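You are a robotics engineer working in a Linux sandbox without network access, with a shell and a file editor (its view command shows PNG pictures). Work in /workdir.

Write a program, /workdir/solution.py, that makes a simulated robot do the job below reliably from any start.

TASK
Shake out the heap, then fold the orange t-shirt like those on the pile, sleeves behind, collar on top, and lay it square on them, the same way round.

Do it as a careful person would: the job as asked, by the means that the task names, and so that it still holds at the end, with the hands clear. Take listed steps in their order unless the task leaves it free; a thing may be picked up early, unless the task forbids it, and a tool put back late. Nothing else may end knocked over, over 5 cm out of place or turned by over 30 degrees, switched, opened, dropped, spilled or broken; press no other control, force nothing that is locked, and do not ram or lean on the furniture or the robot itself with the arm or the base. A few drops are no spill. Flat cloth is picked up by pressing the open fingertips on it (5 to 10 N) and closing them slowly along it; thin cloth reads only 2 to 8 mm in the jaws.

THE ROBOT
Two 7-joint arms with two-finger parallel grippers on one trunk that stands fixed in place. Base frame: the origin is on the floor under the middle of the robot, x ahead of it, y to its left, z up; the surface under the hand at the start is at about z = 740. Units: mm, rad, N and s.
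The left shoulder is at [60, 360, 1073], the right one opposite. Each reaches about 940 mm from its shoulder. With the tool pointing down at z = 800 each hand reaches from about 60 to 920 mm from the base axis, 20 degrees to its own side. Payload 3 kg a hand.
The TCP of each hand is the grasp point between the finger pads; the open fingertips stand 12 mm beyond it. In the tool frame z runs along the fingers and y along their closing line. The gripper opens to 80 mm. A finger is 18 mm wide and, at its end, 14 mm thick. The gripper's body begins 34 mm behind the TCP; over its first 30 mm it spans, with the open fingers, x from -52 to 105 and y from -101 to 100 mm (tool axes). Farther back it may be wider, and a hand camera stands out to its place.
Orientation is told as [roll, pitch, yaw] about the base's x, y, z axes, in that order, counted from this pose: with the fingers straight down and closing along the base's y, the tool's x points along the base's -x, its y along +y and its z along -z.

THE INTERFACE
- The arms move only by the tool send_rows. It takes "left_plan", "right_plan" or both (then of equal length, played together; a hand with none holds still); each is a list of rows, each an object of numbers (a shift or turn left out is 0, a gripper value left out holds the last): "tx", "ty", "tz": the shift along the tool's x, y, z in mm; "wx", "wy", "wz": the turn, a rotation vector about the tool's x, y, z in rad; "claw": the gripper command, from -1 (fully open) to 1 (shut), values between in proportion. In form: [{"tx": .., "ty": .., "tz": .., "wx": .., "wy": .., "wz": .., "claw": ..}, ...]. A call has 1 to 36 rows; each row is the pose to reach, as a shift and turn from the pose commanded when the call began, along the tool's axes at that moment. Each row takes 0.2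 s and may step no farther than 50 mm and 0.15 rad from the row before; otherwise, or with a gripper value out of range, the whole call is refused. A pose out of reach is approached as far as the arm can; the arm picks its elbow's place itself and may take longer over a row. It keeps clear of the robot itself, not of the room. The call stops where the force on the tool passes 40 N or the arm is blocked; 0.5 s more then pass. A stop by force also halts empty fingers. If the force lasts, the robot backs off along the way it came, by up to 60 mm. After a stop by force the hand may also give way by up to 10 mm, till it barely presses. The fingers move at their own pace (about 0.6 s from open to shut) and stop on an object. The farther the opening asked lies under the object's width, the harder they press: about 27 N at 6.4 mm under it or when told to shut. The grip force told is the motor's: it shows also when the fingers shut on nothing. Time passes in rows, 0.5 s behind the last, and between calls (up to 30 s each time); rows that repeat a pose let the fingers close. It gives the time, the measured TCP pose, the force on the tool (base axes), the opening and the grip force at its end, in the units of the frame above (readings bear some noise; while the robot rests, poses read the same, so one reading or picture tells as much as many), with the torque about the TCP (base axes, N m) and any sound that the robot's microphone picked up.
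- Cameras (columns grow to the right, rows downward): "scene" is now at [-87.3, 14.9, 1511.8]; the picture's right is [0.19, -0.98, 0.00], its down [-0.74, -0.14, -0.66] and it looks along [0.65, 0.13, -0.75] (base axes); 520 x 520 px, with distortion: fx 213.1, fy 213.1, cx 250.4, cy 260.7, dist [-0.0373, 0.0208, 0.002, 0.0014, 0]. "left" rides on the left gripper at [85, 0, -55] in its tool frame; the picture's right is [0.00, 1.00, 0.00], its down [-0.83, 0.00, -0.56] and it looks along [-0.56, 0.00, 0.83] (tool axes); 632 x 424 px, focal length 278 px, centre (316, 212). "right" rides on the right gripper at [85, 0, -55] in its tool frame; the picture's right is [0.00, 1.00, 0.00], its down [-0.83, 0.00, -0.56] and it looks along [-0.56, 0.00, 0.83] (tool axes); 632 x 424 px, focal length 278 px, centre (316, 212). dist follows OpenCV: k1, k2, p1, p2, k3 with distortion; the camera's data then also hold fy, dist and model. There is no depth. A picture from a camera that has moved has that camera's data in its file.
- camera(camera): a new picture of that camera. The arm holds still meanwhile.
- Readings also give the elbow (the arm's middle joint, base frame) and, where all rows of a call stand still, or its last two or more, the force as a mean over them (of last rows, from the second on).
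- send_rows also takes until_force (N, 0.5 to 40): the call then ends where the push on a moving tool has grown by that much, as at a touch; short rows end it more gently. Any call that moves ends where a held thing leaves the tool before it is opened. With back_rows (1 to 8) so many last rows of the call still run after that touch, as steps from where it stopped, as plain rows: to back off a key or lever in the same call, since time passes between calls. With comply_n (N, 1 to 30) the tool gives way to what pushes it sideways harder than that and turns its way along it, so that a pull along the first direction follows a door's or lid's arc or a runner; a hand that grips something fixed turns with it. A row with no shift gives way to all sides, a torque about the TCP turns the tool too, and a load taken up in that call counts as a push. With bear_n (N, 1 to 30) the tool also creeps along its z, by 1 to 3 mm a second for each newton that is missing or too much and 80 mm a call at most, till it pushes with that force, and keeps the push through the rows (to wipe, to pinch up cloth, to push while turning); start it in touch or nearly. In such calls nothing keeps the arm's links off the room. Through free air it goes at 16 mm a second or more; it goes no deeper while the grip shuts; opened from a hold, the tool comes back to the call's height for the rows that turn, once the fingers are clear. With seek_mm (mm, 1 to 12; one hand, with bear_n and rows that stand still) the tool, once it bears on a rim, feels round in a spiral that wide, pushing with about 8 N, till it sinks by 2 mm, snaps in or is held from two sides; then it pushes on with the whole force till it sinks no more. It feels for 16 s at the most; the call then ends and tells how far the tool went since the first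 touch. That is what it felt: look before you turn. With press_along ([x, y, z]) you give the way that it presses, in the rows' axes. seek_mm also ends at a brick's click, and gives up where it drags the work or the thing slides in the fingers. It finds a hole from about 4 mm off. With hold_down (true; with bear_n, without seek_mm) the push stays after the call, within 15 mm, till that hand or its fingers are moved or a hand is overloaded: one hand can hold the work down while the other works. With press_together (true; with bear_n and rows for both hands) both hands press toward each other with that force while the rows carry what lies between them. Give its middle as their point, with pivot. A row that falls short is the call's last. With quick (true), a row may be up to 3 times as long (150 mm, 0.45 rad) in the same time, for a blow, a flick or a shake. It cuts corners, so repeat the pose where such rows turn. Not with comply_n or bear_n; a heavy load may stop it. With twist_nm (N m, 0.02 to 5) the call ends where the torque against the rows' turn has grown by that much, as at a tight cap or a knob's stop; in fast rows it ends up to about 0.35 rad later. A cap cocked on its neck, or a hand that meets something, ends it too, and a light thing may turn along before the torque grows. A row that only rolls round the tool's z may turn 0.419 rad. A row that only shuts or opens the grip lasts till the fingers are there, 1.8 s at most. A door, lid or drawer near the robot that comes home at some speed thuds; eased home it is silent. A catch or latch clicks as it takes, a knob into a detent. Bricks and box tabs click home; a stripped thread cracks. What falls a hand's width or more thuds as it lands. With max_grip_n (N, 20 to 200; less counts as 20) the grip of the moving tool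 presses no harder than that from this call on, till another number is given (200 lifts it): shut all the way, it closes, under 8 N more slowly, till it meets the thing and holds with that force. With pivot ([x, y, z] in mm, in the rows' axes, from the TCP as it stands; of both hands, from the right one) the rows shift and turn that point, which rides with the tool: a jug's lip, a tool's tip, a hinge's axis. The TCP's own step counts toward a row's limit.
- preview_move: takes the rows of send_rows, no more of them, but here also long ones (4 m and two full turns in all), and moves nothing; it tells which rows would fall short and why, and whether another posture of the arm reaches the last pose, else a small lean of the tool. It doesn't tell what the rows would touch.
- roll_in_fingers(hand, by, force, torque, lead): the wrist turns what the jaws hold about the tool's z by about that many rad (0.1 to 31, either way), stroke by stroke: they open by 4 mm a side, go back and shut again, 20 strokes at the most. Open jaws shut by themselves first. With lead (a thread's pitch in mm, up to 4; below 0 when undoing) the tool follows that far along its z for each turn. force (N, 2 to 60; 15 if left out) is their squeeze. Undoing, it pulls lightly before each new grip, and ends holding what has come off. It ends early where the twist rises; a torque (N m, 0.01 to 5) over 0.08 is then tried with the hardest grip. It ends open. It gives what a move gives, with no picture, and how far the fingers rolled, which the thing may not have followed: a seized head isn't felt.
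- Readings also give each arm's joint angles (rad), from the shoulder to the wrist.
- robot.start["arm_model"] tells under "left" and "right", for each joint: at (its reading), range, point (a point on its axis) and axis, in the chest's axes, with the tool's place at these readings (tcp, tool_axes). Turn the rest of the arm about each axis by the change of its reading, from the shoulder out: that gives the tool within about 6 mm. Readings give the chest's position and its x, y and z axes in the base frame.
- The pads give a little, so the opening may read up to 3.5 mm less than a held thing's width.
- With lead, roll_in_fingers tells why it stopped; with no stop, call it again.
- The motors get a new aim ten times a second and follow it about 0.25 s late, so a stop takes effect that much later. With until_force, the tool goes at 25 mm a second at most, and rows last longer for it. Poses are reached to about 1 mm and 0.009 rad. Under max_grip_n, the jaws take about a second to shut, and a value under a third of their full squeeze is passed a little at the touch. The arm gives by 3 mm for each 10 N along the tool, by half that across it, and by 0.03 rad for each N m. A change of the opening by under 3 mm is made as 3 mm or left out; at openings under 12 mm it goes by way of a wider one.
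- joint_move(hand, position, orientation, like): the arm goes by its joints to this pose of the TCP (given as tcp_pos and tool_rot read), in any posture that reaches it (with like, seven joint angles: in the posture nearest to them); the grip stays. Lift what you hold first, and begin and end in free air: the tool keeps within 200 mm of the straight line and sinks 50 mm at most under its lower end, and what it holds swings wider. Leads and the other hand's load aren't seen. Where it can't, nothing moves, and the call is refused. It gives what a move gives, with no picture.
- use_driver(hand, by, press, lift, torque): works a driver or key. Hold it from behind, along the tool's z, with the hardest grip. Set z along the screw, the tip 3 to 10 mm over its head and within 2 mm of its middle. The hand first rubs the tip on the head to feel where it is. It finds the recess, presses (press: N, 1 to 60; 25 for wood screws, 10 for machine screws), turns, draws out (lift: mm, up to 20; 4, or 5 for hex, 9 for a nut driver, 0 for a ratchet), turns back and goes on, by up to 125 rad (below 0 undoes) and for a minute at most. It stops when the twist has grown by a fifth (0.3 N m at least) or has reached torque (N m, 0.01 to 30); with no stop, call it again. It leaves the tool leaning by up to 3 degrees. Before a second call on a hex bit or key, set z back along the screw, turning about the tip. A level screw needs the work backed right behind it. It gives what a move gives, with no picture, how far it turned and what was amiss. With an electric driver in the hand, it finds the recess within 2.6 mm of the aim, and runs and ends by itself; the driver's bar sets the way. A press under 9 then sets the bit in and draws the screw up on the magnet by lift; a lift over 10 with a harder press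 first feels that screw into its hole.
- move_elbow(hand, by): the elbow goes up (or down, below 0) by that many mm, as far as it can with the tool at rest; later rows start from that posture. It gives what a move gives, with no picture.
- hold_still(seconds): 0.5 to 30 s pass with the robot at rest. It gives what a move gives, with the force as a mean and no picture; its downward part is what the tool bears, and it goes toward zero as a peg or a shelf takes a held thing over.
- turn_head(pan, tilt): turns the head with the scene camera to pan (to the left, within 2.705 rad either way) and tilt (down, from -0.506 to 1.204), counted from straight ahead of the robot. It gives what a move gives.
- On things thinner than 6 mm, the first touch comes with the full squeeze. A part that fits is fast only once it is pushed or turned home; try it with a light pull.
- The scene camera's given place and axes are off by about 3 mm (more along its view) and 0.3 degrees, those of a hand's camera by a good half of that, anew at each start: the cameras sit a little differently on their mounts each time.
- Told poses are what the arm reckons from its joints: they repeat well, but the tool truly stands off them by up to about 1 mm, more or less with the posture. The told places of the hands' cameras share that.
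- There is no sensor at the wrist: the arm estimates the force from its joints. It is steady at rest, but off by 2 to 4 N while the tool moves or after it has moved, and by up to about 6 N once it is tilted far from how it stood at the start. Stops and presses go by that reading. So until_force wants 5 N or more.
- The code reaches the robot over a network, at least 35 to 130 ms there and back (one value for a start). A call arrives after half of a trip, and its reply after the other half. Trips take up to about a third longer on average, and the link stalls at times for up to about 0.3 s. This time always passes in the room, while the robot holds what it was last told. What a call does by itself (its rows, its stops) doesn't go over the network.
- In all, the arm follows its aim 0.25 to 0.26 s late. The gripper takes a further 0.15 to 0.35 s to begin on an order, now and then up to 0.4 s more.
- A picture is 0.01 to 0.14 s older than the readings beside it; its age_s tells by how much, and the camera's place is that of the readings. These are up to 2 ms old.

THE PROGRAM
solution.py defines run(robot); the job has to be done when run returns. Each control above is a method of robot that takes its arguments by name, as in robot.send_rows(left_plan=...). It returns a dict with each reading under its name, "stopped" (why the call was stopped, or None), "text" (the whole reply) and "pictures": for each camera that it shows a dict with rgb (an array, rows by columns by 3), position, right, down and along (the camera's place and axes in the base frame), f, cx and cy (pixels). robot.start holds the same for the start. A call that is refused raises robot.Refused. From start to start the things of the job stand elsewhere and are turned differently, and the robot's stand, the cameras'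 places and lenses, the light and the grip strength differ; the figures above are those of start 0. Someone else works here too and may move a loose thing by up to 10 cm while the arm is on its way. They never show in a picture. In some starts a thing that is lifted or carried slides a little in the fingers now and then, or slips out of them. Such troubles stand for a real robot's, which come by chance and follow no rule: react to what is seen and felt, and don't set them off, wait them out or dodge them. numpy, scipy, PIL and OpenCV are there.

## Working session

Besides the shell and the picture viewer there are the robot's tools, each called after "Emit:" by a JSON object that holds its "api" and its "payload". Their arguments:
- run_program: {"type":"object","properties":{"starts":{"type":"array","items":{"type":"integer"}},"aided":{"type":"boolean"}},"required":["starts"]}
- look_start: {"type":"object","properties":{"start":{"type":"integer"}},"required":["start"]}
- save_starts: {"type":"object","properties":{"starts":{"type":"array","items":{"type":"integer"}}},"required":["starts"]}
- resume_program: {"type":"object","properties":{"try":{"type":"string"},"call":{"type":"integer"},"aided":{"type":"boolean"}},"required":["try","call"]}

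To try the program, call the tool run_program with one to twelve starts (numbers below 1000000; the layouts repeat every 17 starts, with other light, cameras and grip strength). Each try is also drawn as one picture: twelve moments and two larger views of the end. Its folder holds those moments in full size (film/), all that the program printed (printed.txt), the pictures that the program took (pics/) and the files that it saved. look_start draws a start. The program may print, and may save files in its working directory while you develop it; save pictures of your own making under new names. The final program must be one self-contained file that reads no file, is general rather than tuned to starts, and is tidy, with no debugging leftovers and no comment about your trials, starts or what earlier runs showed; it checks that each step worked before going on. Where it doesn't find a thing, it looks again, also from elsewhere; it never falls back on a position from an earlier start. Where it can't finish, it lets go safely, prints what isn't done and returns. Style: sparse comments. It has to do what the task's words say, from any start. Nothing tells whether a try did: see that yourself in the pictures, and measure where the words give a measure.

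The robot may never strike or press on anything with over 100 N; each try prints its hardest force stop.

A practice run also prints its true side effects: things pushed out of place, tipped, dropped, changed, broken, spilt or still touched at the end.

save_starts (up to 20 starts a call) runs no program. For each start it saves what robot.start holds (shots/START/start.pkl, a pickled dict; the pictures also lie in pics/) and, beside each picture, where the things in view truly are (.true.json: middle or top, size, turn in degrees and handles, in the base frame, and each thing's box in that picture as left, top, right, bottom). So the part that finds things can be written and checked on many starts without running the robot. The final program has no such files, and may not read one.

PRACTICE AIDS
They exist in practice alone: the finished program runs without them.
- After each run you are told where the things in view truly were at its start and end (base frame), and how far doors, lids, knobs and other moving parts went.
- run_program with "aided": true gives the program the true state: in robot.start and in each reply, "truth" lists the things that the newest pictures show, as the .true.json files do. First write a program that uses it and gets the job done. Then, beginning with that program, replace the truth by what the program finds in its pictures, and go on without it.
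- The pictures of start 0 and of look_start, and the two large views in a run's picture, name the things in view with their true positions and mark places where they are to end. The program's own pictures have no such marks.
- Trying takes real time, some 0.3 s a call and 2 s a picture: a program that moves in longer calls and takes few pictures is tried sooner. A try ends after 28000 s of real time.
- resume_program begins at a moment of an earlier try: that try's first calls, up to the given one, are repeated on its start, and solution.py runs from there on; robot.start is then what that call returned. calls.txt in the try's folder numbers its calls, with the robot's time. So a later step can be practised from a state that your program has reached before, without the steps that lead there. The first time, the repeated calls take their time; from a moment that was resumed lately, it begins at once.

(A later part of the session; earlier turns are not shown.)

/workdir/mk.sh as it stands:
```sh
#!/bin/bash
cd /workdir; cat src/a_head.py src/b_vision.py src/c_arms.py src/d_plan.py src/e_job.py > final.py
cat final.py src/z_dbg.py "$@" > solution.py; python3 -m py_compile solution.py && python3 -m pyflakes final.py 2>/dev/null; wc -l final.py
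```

```bash
cd /workdir; cat src/e_job.py
```

```text
# ---------------------------------------------------------------- the job

SURVEY = ((470, 320), (760, 320), (760, 50), (470, 50))
HEM_INSET = 22.0


def other(hand):
    return HANDS[1 - HANDS.index(hand)]


def by_hand(steps):
    return {hand: [step[hand] for step in steps] for hand in steps[0]}


def shared(points):
    """Two points, given to the hands so that neither has to reach far."""
    return min((dict(zip(HANDS, pair)) for pair in (points, points[::-1])),
               key=lambda share: sum(distance(hand, point) ** 4 for hand, point in share.items()))


def arc(start, target, z, points):
    """The way of a pinched edge up and over to the target."""
    travel = target - start[:2]
    return [placed(start, start[:2] + travel * (s / 2 + (1 - math.cos(math.pi * s)) / 4),
                   start[2] + s * (z - start[2]) + (0.37 * np.linalg.norm(travel) + 24) * math.sin(math.pi * s))
            for s in np.linspace(0, 1, points + 1)[1:]]


def vantage(point, height):
    """A pose of the left hand that shows the point in the part of the picture that the fingers leave free."""
    for pitch in np.arange(0.35, -0.3, -0.05):
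        p = pose(point, TABLE + height, 0.0, pitch)
        p[0] -= height * math.tan(CAMERA_TILT - pitch - 0.2)
        p[:3] -= rotation(p) @ CAMERA
        if spare_reach("left", p) > 8:
            break
    return p


class Job:
    def __init__(self, robot):
        self.arms = Arms(robot)
        self.room = Room([self.arms.pose(hand) for hand in HANDS])
        self.spot = np.mean(SURVEY, 0)
        self.view = self.scene = None
        self.last_held = []
        self.to_do = "finding the shirt and the pile"

    def do(self):
        self.survey()
        for _ in range(4):
            try:
                self.to_do = "shaking out, folding and stacking the shirt"
                frame = self.shake_out()
                self.to_do = "folding and stacking the shirt"
                frame = self.fold_sides(frame)
                frame = self.fold_in_half(frame)
                self.to_do = "laying the shirt square on the pile"
                self.stack(frame)
                self.to_do = None
                return
            except Setback as why:
                print("starting over:", why)
                self.let_go()

    # -------- looking

    def look(self, point, height, z):
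        y = np.clip(point[1], -40, self.arms.wall - 160)
        self.arms.go({"left": [vantage((point[0], y), height)], "right": [REST["right"]]}, opening=80)
        return View(self.arms.picture("left"), z)

    def survey(self):
        views = [self.look(point, 480, TABLE + 4) for point in SURVEY]
        for view in views:
            self.room.note(view)
        self.room.find_edges()
        self.arms.wall = self.room.wall
        self.find_pile(views)

    def find_pile(self, views):
        """The pile is a print on a folded shirt that lies well above the table."""
        guess = TABLE + 35
        views = [View(view.picture, guess) for view in views]
        sightings = [(view, motif.origin) for view in views for motif in view.motifs()]
        for _, point in sightings:
            close = self.look(point, 400, guess)
            motif = nearest(close.motifs(), point, 50)
            if motif is None:
                continue
            first = max((s for s in sightings if np.linalg.norm(s[1] - point) < 50),
                        key=lambda s: np.linalg.norm(s[0].eye - close.eye))
            if np.linalg.norm(first[0].eye[:2] - close.eye[:2]) < 120:
                aside = self.look(point - (0, 180), 400, guess)
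                first = aside, (nearest(aside.motifs(), point, 50) or motif).origin
            height = height_by_parallax(first, (close, motif.origin))
            if TABLE + 20 < height < TABLE + 160 and self.measure_pile(close, motif.origin, height + 6):
                return
        if self.room.pile is None:
            raise Setback("no pile of folded shirts in sight")

    def measure_pile(self, view, near, top):
        motif = nearest(View(view.picture, top - 6).motifs(), near, 30)
        pile = motif and folded_shirt(view.picture, motif, top)
        if pile:
            self.room.set_pile(pile)
        return pile

    def pile_has_moved(self, view):
        pile = self.room.pile
        footprint = hull_mask(view.cast(pile.corners(-12), pile.top - 16)) & view.seen
        return footprint.sum() > 2000 and (~view.pale() & ~view.filled)[footprint].mean() > 0.04

    def outline(self, view):
        found = blobs(morph(view.filled & ~self.room.pile.silhouette(view, 5), cv2.MORPH_OPEN, 6), 7000)
        return Shape(found[0], view) if found else None

    def shirt(self, z=TABLE + 4):
        """The outline, at that height, of the shirt on the table; it is looked at anew once it has been touched."""
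        if self.view is None:
            self.view = next(filter(None, map(self.view_of_shirt, (self.spot, *SURVEY))), None)
            self.scene = self.arms.picture("scene")
        shape = self.view and self.outline(View(self.view.picture, z))
        if shape is None:
            raise Lost("the shirt is not on the table")
        return shape

    def view_of_shirt(self, spot):
        found = None
        for height in (520, 540, 580):
            view = self.look(spot, height, TABLE + 4)
            if self.pile_has_moved(view):
                self.survey()
                view = self.look(spot, height, TABLE + 4)
            self.room.note(view)
            shape = self.outline(view)
            if shape is None:
                break
            found, self.spot = view, (shape.points.min(0) + shape.points.max(0)) / 2
            whole = not (morph(shape.mask, cv2.MORPH_DILATE, 10) & ~view.seen).any()
            if whole and np.linalg.norm(self.spot - spot) < 70:
                break
            spot = self.spot
        return found

    # -------- pinching and letting go

    def approach(self, poses, hover):
        """A hand that has to pass under the other arm comes in low, from its own side."""
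        ways = {}
        for hand, goal in poses.items():
            above = placed(goal, z=hover)
            via = placed(above, z=hover + 120)
            if other(hand) in poses:
                offset = (goal - poses[other(hand)])[:2]
                if offset[0] < -120 and SIDE[hand] * offset[1] < 150:
                    via = placed(above, above[:2] + (0, SIDE[hand] * 230 - offset[1]), hover + 50)
            ways[hand] = [via, above]
        return ways

    def choose(self, options, hover, then=lambda grips: {}):
        """The best grips, one for each hand, that the arms can take and carry on with."""
        pairs = sorted(itertools.product(*(found[:10] for found in options.values())),
                       key=lambda pair: sum(grip.cost for grip in pair))
        for pair in pairs[:60]:
            grips = dict(zip(options, pair))
            poses, later = {hand: grip.pose for hand, grip in grips.items()}, then(grips)
            if self.arms.fits({hand: way + [poses[hand]] + later.get(hand, [])
                               for hand, way in self.approach(poses, hover).items()}):
                return grips
        raise OutOfReach("the shirt cannot be reached where it lies")

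    def rest(self):
        self.arms.go({hand: [REST[hand]] for hand in HANDS}, opening=80)
        for hand in HANDS:
            self.arms.straighten(hand)

    def pinch(self, grips, hover, opening, force=7.0):
        arms = self.arms
        self.view = None
        arms.go(self.approach({hand: grip.pose for hand, grip in grips.items()}, hover), opening)
        if newly_covered(self.scene, arms.picture("scene")) > 60:
            raise Setback("something has been moved")
        arms.go({hand: [placed(grip.pose, z=grip.pose[2] + 35)] for hand, grip in grips.items()}, step=25)
        arms.go({hand: [placed(grip.pose, z=grip.pose[2] + 5)] for hand, grip in grips.items()}, until_force=force + 2)
        arms.bear(grips, force, opening)
        shares = np.linspace(0, 1, 7)[1:]
        arms.play({hand: [placed(arms.pose(hand), arms.pose(hand)[:2] + s * grip.shift) for s in shares]
                   for hand, grip in grips.items()}, opening * (1 - shares), bear_n=force, max_grip_n=60)
        self.check_hold(grips)

    def check_hold(self, hands):
        for hand in hands:
            if not self.arms.holds(hand):
                raise Setback(f"no cloth in the {hand} hand")

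    def carry(self, ways, **options):
        self.arms.go(ways, **options)
        self.check_hold(ways)

    def release(self, hands, opening, sweep=(0.0, 0.0)):
        arms = self.arms
        self.last_held = [arms.pose(hand)[:2] for hand in hands]
        arms.set_opening(hands, opening)
        ends = {hand: placed(arms.pose(hand), arms.pose(hand)[:2] + sweep, arms.pose(hand)[2] + 3) for hand in hands}
        arms.go({hand: [end, placed(end, z=max(end[2] + 60, TABLE + 110))] for hand, end in ends.items()})
        self.withdraw()

    def withdraw(self):
        """Back to rest; a hand under the other arm leaves first, and sideways."""
        now = {hand: self.arms.pose(hand) for hand in HANDS}
        ways = self.approach(now, 0)
        self.arms.go({hand: [placed(now[hand], ways[hand][0][:2], max(now[hand][2], TABLE + 200))]
                      for hand in HANDS}, opening=80)
        self.rest()

    def let_go(self):
        """Put down whatever is held, and clear the hands away."""
        arms = self.arms
        self.view, self.last_held = None, []
        holding = [hand for hand in HANDS if arms.holds(hand) and arms.pose(hand)[2] > TABLE + 220]
        if holding:
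            arms.set_opening([other(holding[0])], 45)
            with contextlib.suppress(Setback):
                return self.trail(holding[0])
        arms.set_opening(HANDS, 45)
        arms.go({hand: [placed(arms.pose(hand), z=max(arms.pose(hand)[2], TABLE + 130))] for hand in HANDS})
        self.withdraw()

    # -------- shaking out

    def airing_places(self):
        """Frames on the free table: to hold the shirt up over, and for the far end of a loose lay."""
        hem = self.room.layout()
        near = max(self.room.edge, 310)
        return (Frame(hem.at(x - hem.origin[0]), hem.angle)
                for x in (np.clip(near + 130, 450, 600), min(hem.origin[0] - 30, near + 350)))

    def shake_out(self):
        by_hem = False
        for _ in range(12):
            was_by_hem, by_hem = by_hem, False
            try:
                shape = self.shirt()
                hems = shape.hems()
                spread = hems and abs(hems[0].angle) < 0.6
                if spread and not shape.printed and self.lies_ready(shape, shape.aligned(hems[0], 230)):
                    return shape.aligned(hems[0], 230)
                fresh = [frame for frame in hems if not self.held_before(shape.corners(frame, HEM_INSET)).all()]
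                try:
                    if spread and shape.printed and was_by_hem:
                        self.turn_over(shape, hems[0])
                    elif fresh and not was_by_hem:
                        self.spread_by_hem(shape, fresh[0])
                        by_hem = True
                    else:
                        self.spread_by_tips(shape)
                except OutOfReach:
                    self.fetch(shape)
            except Lost:
                self.fetch_from_pile()
            except Setback as why:
                print("trying again:", why)
                self.let_go()
        raise Setback("the shirt would not lie flat")

    def held_before(self, points):
        return np.array([any(np.linalg.norm(point - old) < 80 for old in self.last_held) for point in points])

    def on_table(self, frame, stations, margin):
        nearest_x = np.minimum(frame.at(stations, 200)[:, 0], frame.at(stations, -200)[:, 0])
        return stations[nearest_x > self.room.edge + margin]

    def lies_ready(self, shape, frame):
        """The body has its full width and length, both sleeves are out, and there is room for the hands."""
        body = shape.sides(frame, np.linspace(-30, -220, 8))
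        sleeves = shape.sides(frame, self.on_table(frame, np.linspace(-280, -340, 4), 10))
        collar = shape.ends(frame)[0]
        return (all(np.all(np.abs(body[s] - BODY / 2) < 12) for s in (1, -1))
                and np.all(np.abs(shape.edge(frame, np.linspace(-130, 130, 7))) < 18)
                and all(len(sleeves[s]) and np.median(sleeves[s]) > BODY / 2 + 12 for s in (1, -1))
                and (collar < 22 - LENGTH or frame.at(collar)[0] < self.room.edge + 12)
                and all(all(self.side_grips(shape, frame, s).values()) for s in (1, -1)))

    def take_up(self, points, opening, hover):
        """Pinch two points, one for each hand, and hang the shirt from them high over the table."""
        arms = self.arms
        line = wrap(heading(points["left"] - points["right"]) - QUARTER)
        options = {hand: self.room.grips(hand, points[hand], line - SIDE[hand] * QUARTER) for hand in HANDS}
        grips = self.choose(options, hover)
        air, _ = self.airing_places()
        self.pinch(grips, hover, opening)
        gap = np.linalg.norm(points["left"] - points["right"])
        twist = {hand: np.clip(grips[hand].pose[3] - line + SIDE[hand] * QUARTER, -0.3, 0.3) for hand in HANDS}

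        def both(frame, u, z, gap):
            return {hand: pose(frame.at(u, SIDE[hand] * gap / 2), TABLE + z,
                               frame.angle - SIDE[hand] * QUARTER + twist[hand]) for hand in HANDS}

        start = (points["left"] + points["right"]) / 2
        steps = [{hand: placed(arms.pose(hand), z=TABLE + 70) for hand in HANDS}]
        steps += [both(Frame(start + s * (air.origin - start), line + t * (air.angle - line)), 0, z, min(gap, 480))
                  for s, t, z in ((0.3, 0.5, 190), (0.7, 1, 320), (1, 1, 515))]
        self.carry(by_hand(steps))
        return both, air, min(gap, 480)

    def shake(self, both, air, gap, wanted):
        """Draw the hands apart, no farther than the cloth allows, and shake; return their gap."""
        arms = self.arms
        if wanted > gap + 6:
            taut = arms.go(by_hand([both(air, 0, 515, wanted)]), step=3, until_force=5)
            gap = np.linalg.norm((arms.pose("left") - arms.pose("right"))[:2]) - (16 if taut else 0)
            self.check_hold(HANDS)
        swings = [both(air, 40 * s, 515 + 50 * s, gap) for s in (0, 1, -1, 1, -1, 0, 0)]
        arms.play({hand: [leaned(hand, p) for p in way] for hand, way in by_hand(swings).items()}, quick=True)
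        self.check_hold(HANDS)
        return gap

    def spread_by_tips(self, shape):
        """Take two far-apart tips, rather not those that were held last."""
        pairs = [pair for pair in itertools.combinations(shape.tips, 2) if np.linalg.norm(pair[0] - pair[1]) > 190]
        pairs.sort(key=lambda pair: 170 * self.held_before(pair).sum() - np.linalg.norm(pair[0] - pair[1]))
        for pair in pairs[:12]:
            with contextlib.suppress(OutOfReach):
                return self.spread_loosely(shared([shape.inset(tip, 25) for tip in pair]))
        raise OutOfReach("no two tips of the shirt are in reach")

    def turn_over(self, shape, hem):
        """Lay the shirt sideways; when it is next taken by the hem, it comes down on its other face."""
        for side in (1, -1) if hem.origin[1] < 60 else (-1, 1):
            own = HANDS[side < 0]
            sleeve = hem.at(-320, side * (shape.sides(hem, [-320])[side][0] - 25))
            with contextlib.suppress(OutOfReach):
                return self.spread_loosely({own: shape.corners(hem, 25)[int(side < 0)], other(own): sleeve})
        raise OutOfReach("neither side of the shirt is in reach")

    def spread_loosely(self, points):
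        """Hang the cloth from two points and lay it out, its free end away from the robot."""
        both, air, gap = self.take_up(points, 45, TABLE + 150)
        gap = self.shake(both, air, gap, 410)
        _, frame = self.airing_places()
        narrow = min(gap, 380)
        self.arms.go(by_hand([both(frame, 70, 360, gap), both(frame, 70, 290, gap),
                              both(frame, -190, 90, (gap + narrow) / 2), both(frame, -280, 55, narrow)]))
        self.spot = frame.at(-150)
        self.release(HANDS, 40)

    def spread_by_hem(self, shape, hem):
        """Hang the shirt from the corners of its hem and draw it out flat, collar near and hem far."""
        frame = self.room.layout()
        both, air, gap = self.take_up(shared(shape.corners(hem, HEM_INSET)), 35, TABLE + 130)
        gap = self.shake(both, air, gap + 3, BODY - 2 * HEM_INSET)
        self.carry(by_hand([both(frame, -480, 470, gap)]))
        self.arms.go(by_hand([both(frame, -450, 390, gap), both(frame, -90, 60, gap), both(frame, -18, 25, gap)]))
        self.spot = frame.at(-205)
        self.release(HANDS, 40)

    def fetch(self, shape):
        """With one hand, draw the shirt out onto the free table."""
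        tips = sorted(shape.tips, key=lambda tip: -np.linalg.norm(tip - shape.centre))
        for point in [shape.inset(tip, 30) for tip in tips] + [shape.centre]:
            for hand in sorted(HANDS, key=lambda hand: distance(hand, point)):
                with contextlib.suppress(OutOfReach):
                    return self.drag_out(hand, point, TOUCH)
        raise Setback("the shirt is out of reach")

    def fetch_from_pile(self):
        pile = self.room.pile
        self.drag_out("left", pile.frame.at(-40), pile.top + 25)

    def drag_out(self, hand, point, z):
        grips = self.choose({hand: self.room.grips(hand, point, -SIDE[hand] * QUARTER, z=z)}, z + 150)
        self.rest()
        self.pinch(grips, z + 150, 45)
        self.carry({hand: [placed(self.arms.pose(hand), z=z + 250)]})
        self.trail(hand)

    def trail(self, hand):
        """Lay what hangs from one hand across the free table, the held end on that hand's side."""
        air, _ = self.airing_places()
        self.arms.go({other(hand): [REST[other(hand)]]})
        self.arms.go({hand: [pose(air.at(20, SIDE[hand] * v), TABLE + z, -SIDE[hand] * 1.2)
                             for v, z in ((0, 540), (-140, 540), (-140, 440), (100, 150), (170, 55))]})
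        self.spot = air.at(20)
        self.release([hand], 40)
        self.last_held = []

    # -------- folding

    def side_grips(self, shape, frame, side):
        """The hem's corner goes to the hand of that side, the sleeve to the other one."""
        own = HANDS[side < 0]
        sleeve = self.on_table(frame, np.arange(-330.0, -279, 10), 24)
        stations = np.array([-27, sleeve[0] if len(sleeve) else -280])
        edge = shape.sides(frame, stations)[side]
        if np.isnan(edge).any():
            raise Setback("the shirt has lost its shape")
        return {hand: self.room.grips(hand, frame.at(u, side * (v - inset)), frame.angle, pitch, side * frame.axes[1], 32)
                for hand, u, v, inset, pitch in zip((own, other(own)), stations, edge, (8, 15), (-0.15, -0.35))}

    def fold(self, options, crease, z, points):
        """Carry the pinched edge over the crease, whose u axis points at that edge; a failure is only told."""
        def ways(grips):
            return {hand: arc(grip.closed, crease.at(*(crease.local(grip.closed[:2]) * (-1, 1))), z[hand], points)
                    for hand, grip in grips.items()}

        grips = self.choose(options, TABLE + 110, ways)
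        try:
            self.pinch(grips, TABLE + 110, 32)
            for part in (slice(2), slice(2, None)):
                self.carry({hand: way[part] for hand, way in ways(grips).items()})
        except Setback as why:
            print("trying again:", why)
            self.let_go()
            return False
        self.release(grips, 26, -30 * crease.axes[0])
        return True

    def fold_sides(self, frame):
        """Each side is folded to the pile's width, with the opposite edge as the guide."""
        half = self.room.pile.width / 2 - 3
        for side, depth in ((1, 220), (-1, 360)):
            own = HANDS[side < 0]
            guide = np.nanmean(self.shirt().sides(frame, np.linspace(-25, -depth, 12))[-side])
            for attempt in range(4):
                shape = self.shirt()
                frame = shape.aligned(frame, depth, -side, guide)
                excess = shape.sides(frame, self.on_table(frame, np.linspace(-35, -365, 18), 10))[side] - half
                if np.all(np.abs(excess) < 15):
                    break
                options = self.side_grips(shape, frame, side)
                options = {hand: options[hand] for hand, out in ((own, excess[0]), (other(own), excess[-6:].max()))
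                           if out > 30}
                if attempt == 3 or not options or not excess.min() > -15:
                    raise Setback("a side did not fold straight")
                crease = Frame(frame.at(0.0, side * (half + 7)), frame.angle + side * QUARTER)
                self.fold(options, crease, {own: TABLE + 26, other(own): TABLE + 31}, 10)
        return frame

    def fold_in_half(self, frame):
        """Bring the hem up behind the collar; the frame returned is at the new fold."""
        for attempt in range(3):
            shape = self.shirt(TABLE + 20)
            frame = shape.aligned(frame, 310)
            collar = shape.ends(frame)[0]
            if collar > -320:
                break
            length = LENGTH if frame.at(collar)[0] < self.room.edge + 16 else 3 - collar
            lanes = np.maximum(60, [reach[0] - 24 for reach in shape.sides(frame, [-30]).values()]) * (1, -1)
            depths = np.minimum(shape.edge(frame, lanes), 0) - 18 - 7 * attempt
            options = {hand: self.room.grips(hand, point, frame.angle - SIDE[hand] * QUARTER, -0.3, frame.axes[0], 32,
                                             twist=0.8) for hand, point in zip(HANDS, frame.at(depths, lanes))}
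            crease = Frame(frame.at(self.room.pile.length + 2 - length), frame.angle)
            if self.fold(options, crease, dict.fromkeys(HANDS, TABLE + 38), 16):
                self.spot = crease.at(-self.room.pile.length / 2)
                return crease
        raise Setback("the shirt did not fold in half")

    # -------- stacking

    def stack(self, frame):
        pile = self.room.pile
        if not self.measure_pile(self.look(pile.frame.origin, 400, pile.top), pile.frame.at(pile.motif), pile.top):
            self.survey()
        self.lay_on_pile(self.lift_folded(frame))
        self.smooth()
        print("offset", self.offset_on_pile())

    def lift_folded(self, frame):
        """Hang the folded shirt from the middle of its fold; return how the hand is turned against it."""
        pile = self.room.pile
        for attempt in range(3):
            shape = self.shirt(TABLE + 14)
            frame = shape.aligned(frame, 150)
            collar = shape.ends(frame)[0]
            reach = shape.sides(frame, self.on_table(frame, np.linspace(-20, -170, 8), 10))
            square = all(np.all(np.abs(reach[s] - pile.width / 2) < 16) for s in (1, -1))
            if not square or not (abs(collar + pile.length) < 22 or frame.at(collar)[0] < self.room.edge + 12):
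                raise Setback("the folded shirt is not of the pile's size")
            options = self.room.grips("left", frame.at(-18 - 5 * attempt), frame.angle - QUARTER, 0.0, frame.axes[0], 40,
                                      TOUCH + 4, 0.3)
            grips = self.choose({"left": options}, TABLE + 130)
            yaw = grips["left"].pose[3]
            try:
                self.pinch(grips, TABLE + 130, 40, 11)
                self.carry({"left": [pose(frame.at(-48), TABLE + 80, yaw)]})
            except Setback as why:
                print("trying again:", why)
                self.let_go()
                continue
            self.carry({"left": [pose(frame.at(-95), TABLE + 160, yaw), pose(frame.at(-125), TABLE + 290, yaw)]})
            return yaw - frame.angle
        raise Setback("the folded shirt could not be picked up")

    def lay_on_pile(self, yaw):
        """Draw the hanging shirt over the pile from its collar's end, which turns it face up."""
        arms = self.arms

        def over(u, z):
            pile = self.room.pile
            return pose(pile.frame.at(u), pile.top + z, pile.frame.angle + yaw)

        self.carry({"left": [over(125, 248)]})
        pile = self.room.pile
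        motif = nearest(View(arms.picture("left"), pile.top - 6, False).motifs(), pile.frame.at(pile.motif), 130)
        if motif and np.linalg.norm(motif.origin - pile.frame.at(pile.motif)) > 10:
            self.room.set_pile(pile.moved_to(motif))
            self.carry({"left": [over(125, 248)]})
        self.carry({"left": [over(118, 208), over(58, 153), over(-22, 78), over(-76, 26)]}, step=30)
        arms.set_opening(["left"], 36)
        arms.go({"left": [over(-76, 110)]})

    def smooth(self):
        """Spread the collar, and press the fold flat."""
        arms, pile = self.arms, self.room.pile

        def over(u, v, z):
            return pose(pile.frame.at(u, v), pile.top + z, pile.frame.angle)

        arms.go({"left": [over(55, 0, 100), over(55, 0, 24)]}, opening=20)
        arms.play({"left": [arms.pose("left")] * 3}, [40, 60, 80])
        way = [over(55, 0, 80)]
        for v in (-35, 35):
            arms.go({"left": way + [over(14 - pile.length / 2, v, 80), over(14 - pile.length / 2, v, 28)]})
            arms.bear(["left"], 15, 80, 7)
            way = [over(14 - pile.length / 2, v, 80)]
        arms.go({"left": way + [over(-80, 0, 200)]})

    def offset_on_pile(self):
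        pile = self.room.pile
        view = self.look(pile.frame.origin, 400, pile.top + 20)
        motif = nearest(view.motifs(), pile.frame.at(pile.motif), 120)
        if motif is None:
            raise Setback("the shirt's front does not show on the pile")
        return pile.frame.local(pile.moved_to(motif).frame.origin), wrap(motif.angle - pile.frame.angle, math.pi)


def run(robot):
    job = Job(robot)
    try:
        job.do()
    except Setback as why:
        print("giving up:", why)
    try:
        job.let_go() if job.to_do else job.rest()
    except Setback as why:
        print("the hands could not be cleared:", why)
    print(f"not done: {job.to_do}" if job.to_do else "done")
```

```bash
cd /workdir; ./mk.sh; cat dev/sum.sh
```

```text
1108 final.py
#!/bin/bash
# short view of a log: sum.sh folder [from] [to]
grep -v "camera scene\|newly_cov\|== layout\|every row is in reach" $1/log.txt | awk '/send_rows|move_elbow|joint_move/ { if ($0 !~ /stopped|short|reach/) next } {print}' | sed -e 's/real=[0-9]* //' -e 's/send_rows//' -e 's/np.float64//g' -e 's/; the commanded.*//' -e 's/, /,/g' | cut -c1-${W:-260} | sed -n "${2:-1},${3:-999}p"
```

Emit:
{"api": "run_program", "payload": {"starts": [51,52,53,54,55,56,57,58,59,60,61,62], "aided": true}}

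```text
start 51: the program ran to its end; ended at 235 s after 133 calls; force stops 0; side effects: none; picture: runs/032_start51/film.png
truly, at the start (base frame, mm): orange t-shirt middle [534.0, 140.0, 772.0], its own corners (two of the hem, then the upper outer ends) [[456.0, 155.0, 741.0], [529.0, 145.0, 741.0], [558.0, 33.0, 741.0], [499.0, 228.0, 741.0]], the middle of its top edge [610.0, 98.0, 745.0], 21% lying open; folded orange t-shirt middle [547.0, 414.0, 771.0], turned -113.0 degrees; folded orange t-shirt middle [541.0, 411.0, 750.0], turned -116.0 degrees; honey jar middle [411.0, -295.0, 777.0], turned 0.0 degrees; jam jar middle [411.0, -371.0, 777.0], turned 0.0 degrees; gift crate middle [610.0, -485.0, 763.0], turned -90.0 degrees; leaflet middle [934.0, -435.0, 873.0], turned -90.0 degrees
truly, at the end (base frame, mm): orange t-shirt middle [533.0, 423.0, 796.0], its own corners (two of the hem, then the upper outer ends) [[660.0, 458.0, 790.0], [579.0, 350.0, 790.0], [528.0, 359.0, 800.0], [580.0, 464.0, 804.0]], the middle of its top edge [598.0, 402.0, 783.0], 26% lying open; jam jar middle [411.0, -371.0, 777.0], turned 0.0 degrees; honey jar middle [411.0, -295.0, 777.0], turned 0.0 degrees; folded orange t-shirt middle [547.0, 414.0, 771.0], turned -113.0 degrees; pillar candle middle [411.0, -447.0, 781.0], turned 0.0 degrees; folded orange t-shirt middle [541.0, 411.0, 750.0], turned -116.0 degrees; tea tin middle [411.0, -523.0, 780.0], turned 0.0 degrees; gift crate middle [610.0, -485.0, 763.0], turned -90.0 degrees; cinnamon tin middle [411.0, -599.0, 782.0], turned 0.0 degrees
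offset (array([10.51077525,  2.45684118]), -0.02184342884214807)
done

start 52: the program ran to its end; ended at 266 s after 131 calls; force stops 0; side effects: none; picture: runs/032_start52/film.png
truly, at the start (base frame, mm): orange t-shirt middle [482.0, 195.0, 772.0], its own corners (two of the hem, then the upper outer ends) [[403.0, 201.0, 741.0], [476.0, 199.0, 741.0], [518.0, 90.0, 741.0], [439.0, 279.0, 741.0]], the middle of its top edge [562.0, 161.0, 745.0], 21% lying open; folded orange t-shirt middle [546.0, 477.0, 771.0], turned -108.0 degrees; folded orange t-shirt middle [542.0, 471.0, 750.0], turned -111.0 degrees; honey jar middle [311.0, -245.0, 777.0], turned 0.0 degrees
truly, at the end (base frame, mm): orange t-shirt middle [525.0, 486.0, 798.0], its own corners (two of the hem, then the upper outer ends) [[633.0, 520.0, 788.0], [594.0, 429.0, 786.0], [533.0, 449.0, 805.0], [579.0, 484.0, 799.0]], the middle of its top edge [627.0, 447.0, 792.0], 26% lying open; jam jar middle [311.0, -321.0, 777.0], turned 0.0 degrees; pillar candle middle [311.0, -397.0, 781.0], turned 0.0 degrees; honey jar middle [311.0, -245.0, 777.0], turned 0.0 degrees; folded orange t-shirt middle [546.0, 477.0, 771.0], turned -108.0 degrees; gift crate middle [510.0, -435.0, 763.0], turned -90.0 degrees; tea tin middle [311.0, -473.0, 780.0], turned 0.0 degrees; folded orange t-shirt middle [542.0, 471.0, 750.0], turned -111.0 degrees; cinnamon tin middle [311.0, -549.0, 782.0], turned 0.0 degrees
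offset (array([0.33349479, 1.65780093]), 0.0630171646883575)
done

start 53: the program ran to its end; ended at 421 s after 189 calls; force stops 1, the hardest at 40 N; side effects: tee is still touched; picture: runs/032_start53/film.png
truly, at the start (base frame, mm): orange t-shirt middle [673.0, 88.0, 772.0], its own corners (two of the hem, then the upper outer ends) [[595.0, 75.0, 741.0], [666.0, 91.0, 741.0], [733.0, -4.0, 741.0], [610.0, 159.0, 741.0]], the middle of its top edge [759.0, 75.0, 745.0], 20% lying open; folded orange t-shirt middle [716.0, 283.0, 771.0], turned -90.0 degrees; folded orange t-shirt middle [715.0, 273.0, 750.0], turned -93.0 degrees; honey jar middle [511.0, -345.0, 777.0], turned 0.0 degrees; jam jar middle [511.0, -421.0, 777.0], turned 0.0 degrees; pillar candle middle [511.0, -497.0, 781.0], turned 0.0 degrees
truly, at the end (base frame, mm): orange t-shirt middle [629.0, -75.0, 745.0], its own corners (two of the hem, then the upper outer ends) [[677.0, 111.0, 742.0], [461.0, 97.0, 744.0], [454.0, -244.0, 745.0], [653.0, -91.0, 742.0]], the middle of its top edge [705.0, -263.0, 742.0], 81% lying open; honey jar middle [511.0, -345.0, 777.0], turned 0.0 degrees; jam jar middle [511.0, -421.0, 777.0], turned 0.0 degrees; pillar candle middle [511.0, -497.0, 781.0], turned 0.0 degrees; gift crate middle [710.0, -535.0, 763.0], turned -90.0 degrees; tea tin middle [511.0, -573.0, 780.0], turned 0.0 degrees; leaflet middle [1034.0, -485.0, 873.0], turned -90.0 degrees
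trying again: no cloth in the left hand
dev: time is up

start 54: the program ran to its end; ended at 422 s after 197 calls; force stops 0; side effects: none; picture: runs/032_start54/film.png
truly, at the start (base frame, mm): orange t-shirt middle [514.0, 80.0, 772.0], its own corners (two of the hem, then the upper outer ends) [[436.0, 67.0, 741.0], [507.0, 83.0, 741.0], [573.0, -14.0, 741.0], [452.0, 151.0, 741.0]], the middle of its top edge [600.0, 65.0, 745.0], 21% lying open; folded orange t-shirt middle [644.0, 292.0, 771.0], turned -111.0 degrees; folded orange t-shirt middle [638.0, 288.0, 750.0], turned -113.0 degrees; honey jar middle [411.0, -345.0, 777.0], turned 0.0 degrees; jam jar middle [411.0, -421.0, 777.0], turned 0.0 degrees; gift crate middle [610.0, -535.0, 763.0], turned -90.0 degrees; leaflet middle [934.0, -485.0, 873.0], turned -90.0 degrees
truly, at the end (base frame, mm): orange t-shirt middle [488.0, -52.0, 750.0], its own corners (two of the hem, then the upper outer ends) [[357.0, -241.0, 757.0], [600.0, -263.0, 741.0], [606.0, 54.0, 746.0], [451.0, 90.0, 780.0]], the middle of its top edge [508.0, 111.0, 749.0], 60% lying open; honey jar middle [411.0, -345.0, 777.0], turned 0.0 degrees; jam jar middle [411.0, -421.0, 777.0], turned 0.0 degrees; gift crate middle [610.0, -535.0, 763.0], turned -90.0 degrees; pillar candle middle [411.0, -497.0, 781.0], turned 0.0 degrees; tea tin middle [411.0, -573.0, 780.0], turned 0.0 degrees; leaflet middle [934.0, -485.0, 873.0], turned -90.0 degrees
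starting over: a side did not fold straight
trying again: a hand fell short of its goal
trying again: a hand fell short of its goal
trying again: a hand fell short of its goal
trying again: a hand fell short of its goal
dev: time is up

start 55: the program ran to its end; ended at 424 s after 208 calls; force stops 0; side effects: tee is still touched; picture: runs/032_start55/film.png
truly, at the start (base frame, mm): orange t-shirt middle [702.0, 153.0, 772.0], its own corners (two of the hem, then the upper outer ends) [[624.0, 138.0, 741.0], [695.0, 155.0, 741.0], [764.0, 61.0, 741.0], [637.0, 222.0, 741.0]], the middle of its top edge [788.0, 141.0, 745.0], 21% lying open; honey jar middle [561.0, -295.0, 777.0], turned 0.0 degrees; jam jar middle [561.0, -371.0, 777.0], turned 0.0 degrees; pillar candle middle [561.0, -447.0, 781.0], turned 0.0 degrees; tea tin middle [561.0, -523.0, 780.0], turned 0.0 degrees; gift crate middle [760.0, -485.0, 763.0], turned -90.0 degrees; folded orange t-shirt middle [784.0, 360.0, 771.0], turned -77.0 degrees
truly, at the end (base frame, mm): orange t-shirt middle [593.0, 16.0, 762.0], its own corners (two of the hem, then the upper outer ends) [[618.0, 147.0, 773.0], [694.0, 22.0, 772.0], [585.0, -193.0, 754.0], [572.0, -51.0, 751.0]], the middle of its top edge [598.0, -52.0, 743.0], 30% lying open; folded orange t-shirt middle [786.0, 358.0, 750.0], turned -80.0 degrees; folded orange t-shirt middle [784.0, 360.0, 771.0], turned -77.0 degrees; jam jar middle [561.0, -371.0, 777.0], turned 0.0 degrees; honey jar middle [561.0, -295.0, 777.0], turned 0.0 degrees; pillar candle middle [561.0, -447.0, 781.0], turned 0.0 degrees; tea tin middle [561.0, -523.0, 780.0], turned 0.0 degrees; cinnamon tin middle [561.0, -599.0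, 782.0], turned 0.0 degrees
starting over: a side did not fold straight
dev: time is up

start 56: the program ran to its end; ended at 249 s after 132 calls; force stops 0; side effects: none; picture: runs/032_start56/film.png
truly, at the start (base frame, mm): orange t-shirt middle [598.0, 320.0, 772.0], its own corners (two of the hem, then the upper outer ends) [[519.0, 329.0, 741.0], [591.0, 324.0, 741.0], [629.0, 214.0, 741.0], [556.0, 405.0, 741.0]], the middle of its top edge [676.0, 283.0, 745.0], 20% lying open; honey jar middle [461.0, -95.0, 777.0], turned 0.0 degrees; jam jar middle [461.0, -171.0, 777.0], turned 0.0 degrees; folded orange t-shirt middle [581.0, 595.0, 771.0], turned -71.0 degrees; folded orange t-shirt middle [583.0, 590.0, 750.0], turned -73.0 degrees; pillar candle middle [461.0, -247.0, 781.0], turned 0.0 degrees; gift crate middle [660.0, -285.0, 763.0], turned -90.0 degrees
truly, at the end (base frame, mm): orange t-shirt middle [562.0, 591.0, 796.0], its own corners (two of the hem, then the upper outer ends) [[630.0, 672.0, 785.0], [642.0, 586.0, 786.0], [600.0, 609.0, 793.0], [570.0, 569.0, 808.0]], the middle of its top edge [655.0, 641.0, 790.0], 25% lying open; tea tin middle [461.0, -323.0, 780.0], turned 0.0 degrees; cinnamon tin middle [461.0, -399.0, 782.0], turned 0.0 degrees; pillar candle middle [461.0, -247.0, 781.0], turned 0.0 degrees; jam jar middle [461.0, -171.0, 777.0], turned 0.0 degrees; gift crate middle [660.0, -285.0, 763.0], turned -90.0 degrees; honey jar middle [461.0, -95.0, 777.0], turned 0.0 degrees; folded orange t-shirt middle [581.0, 595.0, 771.0], turned -71.0 degrees; folded orange t-shirt middle [583.0, 590.0, 750.0], turned -73.0 degrees
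offset (array([18.68169421, -6.15002045]), 0.04672357805842786)
done

start 57: the program ran to its end; ended at 348 s after 178 calls; force stops 0; side effects: none; picture: runs/032_start57/film.png
truly, at the start (base frame, mm): orange t-shirt middle [690.0, 148.0, 772.0], its own corners (two of the hem, then the upper outer ends) [[611.0, 147.0, 741.0], [684.0, 152.0, 741.0], [735.0, 47.0, 741.0], [639.0, 227.0, 741.0]], the middle of its top edge [773.0, 122.0, 745.0], 20% lying open; honey jar middle [561.0, -295.0, 777.0], turned 0.0 degrees; jam jar middle [561.0, -371.0, 777.0], turned 0.0 degrees; folded orange t-shirt middle [665.0, 428.0, 771.0], turned -91.0 degrees; pillar candle middle [561.0, -447.0, 781.0], turned 0.0 degrees; folded orange t-shirt middle [664.0, 418.0, 750.0], turned -94.0 degrees; tea tin middle [561.0, -523.0, 780.0], turned 0.0 degrees; gift crate middle [760.0, -485.0, 763.0], turned -90.0 degrees
truly, at the end (base frame, mm): orange t-shirt middle [655.0, -23.0, 745.0], its own corners (two of the hem, then the upper outer ends) [[878.0, 52.0, 762.0], [880.0, -136.0, 750.0], [539.0, -191.0, 749.0], [536.0, 17.0, 758.0]], the middle of its top edge [479.0, 4.0, 716.0], 71% lying open; honey jar middle [561.0, -295.0, 777.0], turned 0.0 degrees; jam jar middle [561.0, -371.0, 777.0], turned 0.0 degrees; pillar candle middle [561.0, -447.0, 781.0], turned 0.0 degrees; tea tin middle [561.0, -523.0, 780.0], turned 0.0 degrees; gift crate middle [760.0, -485.0, 763.0], turned -90.0 degrees; leaflet middle [1084.0, -435.0, 873.0], turned -90.0 degrees
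starting over: the shirt cannot be reached where it lies
trying again: a hand fell short of its goal
starting over: a hand fell short of its goal
giving up: a hand fell short of its goal
the hands could not be cleared: a hand fell short of its goal
not done: folding and stacking the shirt

start 58: the program ran to its end; ended at 247 s after 132 calls; force stops 0; side effects: none; picture: runs/032_start58/film.png
truly, at the start (base frame, mm): orange t-shirt middle [475.0, 85.0, 772.0], its own corners (two of the hem, then the upper outer ends) [[397.0, 98.0, 741.0], [469.0, 90.0, 741.0], [502.0, -22.0, 741.0], [438.0, 172.0, 741.0]], the middle of its top edge [552.0, 45.0, 745.0], 20% lying open; folded orange t-shirt middle [452.0, 345.0, 771.0], turned -74.0 degrees; folded orange t-shirt middle [454.0, 341.0, 750.0], turned -76.0 degrees; tea towel middle [929.0, 356.0, 761.0], its own corners [[791.0, 340.0, 741.0], [885.0, 305.0, 741.0], [1044.0, 434.0, 742.0], [961.0, 303.0, 763.0]], 19% lying open; honey jar middle [311.0, -345.0, 777.0], turned 0.0 degrees
truly, at the end (base frame, mm): orange t-shirt middle [451.0, 345.0, 796.0], its own corners (two of the hem, then the upper outer ends) [[506.0, 434.0, 803.0], [531.0, 337.0, 784.0], [510.0, 297.0, 794.0], [450.0, 401.0, 800.0]], the middle of its top edge [523.0, 368.0, 783.0], 25% lying open; folded orange t-shirt middle [452.0, 345.0, 771.0], turned -74.0 degrees; folded orange t-shirt middle [454.0, 341.0, 750.0], turned -76.0 degrees; honey jar middle [311.0, -345.0, 777.0], turned 0.0 degrees; jam jar middle [311.0, -421.0, 777.0], turned 0.0 degrees; pillar candle middle [311.0, -497.0, 781.0], turned 0.0 degrees; gift crate middle [510.0, -535.0, 763.0], turned -90.0 degrees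; tea tin middle [311.0, -573.0, 780.0], turned 0.0 degrees; cinnamon tin middle [311.0, -649.0, 782.0], turned 0.0 degrees
offset (array([24.99182069, -3.10984893]), -0.006629636911170245)
done

start 59: the program ran to its end; ended at 424 s after 198 calls; force stops 0; side effects: tee is still touched; picture: runs/032_start59/film.png
truly, at the start (base frame, mm): orange t-shirt middle [618.0, 128.0, 772.0], its own corners (two of the hem, then the upper outer ends) [[547.0, 92.0, 741.0], [610.0, 128.0, 741.0], [703.0, 57.0, 741.0], [537.0, 176.0, 741.0]], the middle of its top edge [704.0, 140.0, 745.0], 20% lying open; honey jar middle [511.0, -295.0, 777.0], turned 0.0 degrees; jam jar middle [511.0, -371.0, 777.0], turned 0.0 degrees; pillar candle middle [511.0, -447.0, 781.0], turned 0.0 degrees; folded orange t-shirt middle [733.0, 329.0, 771.0], turned -76.0 degrees; folded orange t-shirt middle [735.0, 327.0, 750.0], turned -78.0 degrees
truly, at the end (base frame, mm): orange t-shirt middle [574.0, -204.0, 996.0], its own corners (two of the hem, then the upper outer ends) [[585.0, -225.0, 1233.0], [521.0, -261.0, 988.0], [567.0, -154.0, 770.0], [573.0, -242.0, 953.0]], the middle of its top edge [566.0, -148.0, 844.0], 9% lying open
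starting over: a side did not fold straight
dev: time is up

start 60: the program ran to its end; ended at 241 s after 133 calls; force stops 0; side effects: none; picture: runs/032_start60/film.png
truly, at the start (base frame, mm): orange t-shirt middle [750.0, 128.0, 772.0], its own corners (two of the hem, then the upper outer ends) [[676.0, 157.0, 741.0], [745.0, 134.0, 741.0], [753.0, 18.0, 741.0], [732.0, 221.0, 741.0]], the middle of its top edge [816.0, 72.0, 745.0], 20% lying open; honey jar middle [561.0, -295.0, 777.0], turned 0.0 degrees; jam jar middle [561.0, -371.0, 777.0], turned 0.0 degrees; folded orange t-shirt middle [807.0, 462.0, 771.0], turned -85.0 degrees; folded orange t-shirt middle [809.0, 456.0, 750.0], turned -88.0 degrees; pillar candle middle [561.0, -447.0, 781.0], turned 0.0 degrees
truly, at the end (base frame, mm): orange t-shirt middle [782.0, 456.0, 794.0], its own corners (two of the hem, then the upper outer ends) [[872.0, 522.0, 784.0], [898.0, 422.0, 792.0], [792.0, 490.0, 791.0], [788.0, 427.0, 805.0]], the middle of its top edge [884.0, 449.0, 787.0], 28% lying open; jam jar middle [561.0, -371.0, 777.0], turned 0.0 degrees; honey jar middle [561.0, -295.0, 777.0], turned 0.0 degrees; pillar candle middle [561.0, -447.0, 781.0], turned 0.0 degrees; tea tin middle [561.0, -523.0, 780.0], turned 0.0 degrees; cinnamon tin middle [561.0, -599.0, 782.0], turned 0.0 degrees
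offset (array([ -7.49044741, -13.28516878]), -0.01757060292091417)
done

start 61: the program ran to its end; ended at 257 s after 137 calls; force stops 0; side effects: none; picture: runs/032_start61/film.png
truly, at the start (base frame, mm): orange t-shirt middle [657.0, 37.0, 772.0], its own corners (two of the hem, then the upper outer ends) [[578.0, 48.0, 741.0], [651.0, 42.0, 741.0], [687.0, -69.0, 741.0], [617.0, 123.0, 741.0]], the middle of its top edge [735.0, 0.0, 745.0], 21% lying open; folded orange t-shirt middle [712.0, 342.0, 771.0], turned -75.0 degrees; folded orange t-shirt middle [714.0, 340.0, 750.0], turned -78.0 degrees; honey jar middle [461.0, -345.0, 777.0], turned 0.0 degrees; jam jar middle [461.0, -421.0, 777.0], turned 0.0 degrees
truly, at the end (base frame, mm): orange t-shirt middle [683.0, 343.0, 798.0], its own corners (two of the hem, then the upper outer ends) [[740.0, 422.0, 785.0], [783.0, 325.0, 789.0], [687.0, 333.0, 794.0], [670.0, 395.0, 805.0]], the middle of its top edge [771.0, 356.0, 783.0], 23% lying open; honey jar middle [461.0, -345.0, 777.0], turned 0.0 degrees; jam jar middle [461.0, -421.0, 777.0], turned 0.0 degrees; pillar candle middle [461.0, -497.0, 781.0], turned 0.0 degrees; folded orange t-shirt middle [712.0, 342.0, 771.0], turned -75.0 degrees; tea tin middle [461.0, -573.0, 780.0], turned 0.0 degrees; folded orange t-shirt middle [714.0, 340.0, 750.0], turned -78.0 degrees; cinnamon tin middle [461.0, -649.0, 782.0], turned 0.0 degrees; gift crate middle [660.0, -535.0, 763.0], turned -90.0 degrees
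offset (array([ 6.83414607, 16.88541329]), 0.16996427880937004)
done

start 62: the program ran to its end; ended at 424 s after 221 calls; force stops 0; side effects: tee is still touched; picture: runs/032_start62/film.png
truly, at the start (base frame, mm): orange t-shirt middle [564.0, 153.0, 772.0], its own corners (two of the hem, then the upper outer ends) [[485.0, 159.0, 741.0], [558.0, 157.0, 741.0], [600.0, 48.0, 741.0], [521.0, 237.0, 741.0]], the middle of its top edge [644.0, 119.0, 745.0], 21% lying open; folded orange t-shirt middle [614.0, 395.0, 771.0], turned -79.0 degrees; folded orange t-shirt middle [616.0, 393.0, 750.0], turned -82.0 degrees; honey jar middle [411.0, -295.0, 777.0], turned 0.0 degrees; jam jar middle [411.0, -371.0, 777.0], turned 0.0 degrees
truly, at the end (base frame, mm): orange t-shirt middle [476.0, 0.0, 1200.0], its own corners (two of the hem, then the upper outer ends) [[480.0, -206.0, 1235.0], [419.0, -74.0, 1151.0], [494.0, -15.0, 1056.0], [461.0, 87.0, 1102.0]], the middle of its top edge [488.0, 196.0, 1212.0], 19% lying open
starting over: the shirt's front does not show on the pile
dev: time is up
```

```bash
cd /workdir; ls runs/032_start51 runs/032_start51/film runs/032_start51/pics | head -80
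```

```text
runs/032_start51:
calls.txt
film
film.png
log.txt
pics
printed.txt
solution.py

runs/032_start51/film:
00_0s.png
01_14s.png
02_43s.png
03_61s.png
04_82s.png
05_99s.png
06_124s.png
07_140s.png
08_159s.png
09_185s.png
10_207s.png
11_235s.png

runs/032_start51/pics:
000_left.json
000_left.png
000_right.json
000_right.png
000_scene.json
000_scene.png
002_left.json
002_left.png
004_left.json
004_left.png
007_left.json
007_left.png
009_left.json
009_left.png
011_left.json
011_left.png
014_left.json
014_left.png
016_left.json
016_left.png
017_scene.json
017_scene.png
020_scene.json
020_scene.png
039_left.json
039_left.png
040_scene.json
040_scene.png
043_scene.json
043_scene.png
061_left.json
061_left.png
062_scene.json
062_scene.png
065_scene.json
065_scene.png
081_left.json
081_left.png
082_scene.json
082_scene.png
085_scene.json
085_scene.png
101_left.json
101_left.png
102_scene.json
102_scene.png
105_scene.json
105_scene.png
121_left.json
121_left.png
123_left.json
123_left.png
124_scene.json
124_scene.png
127_scene.json
127_scene.png
```

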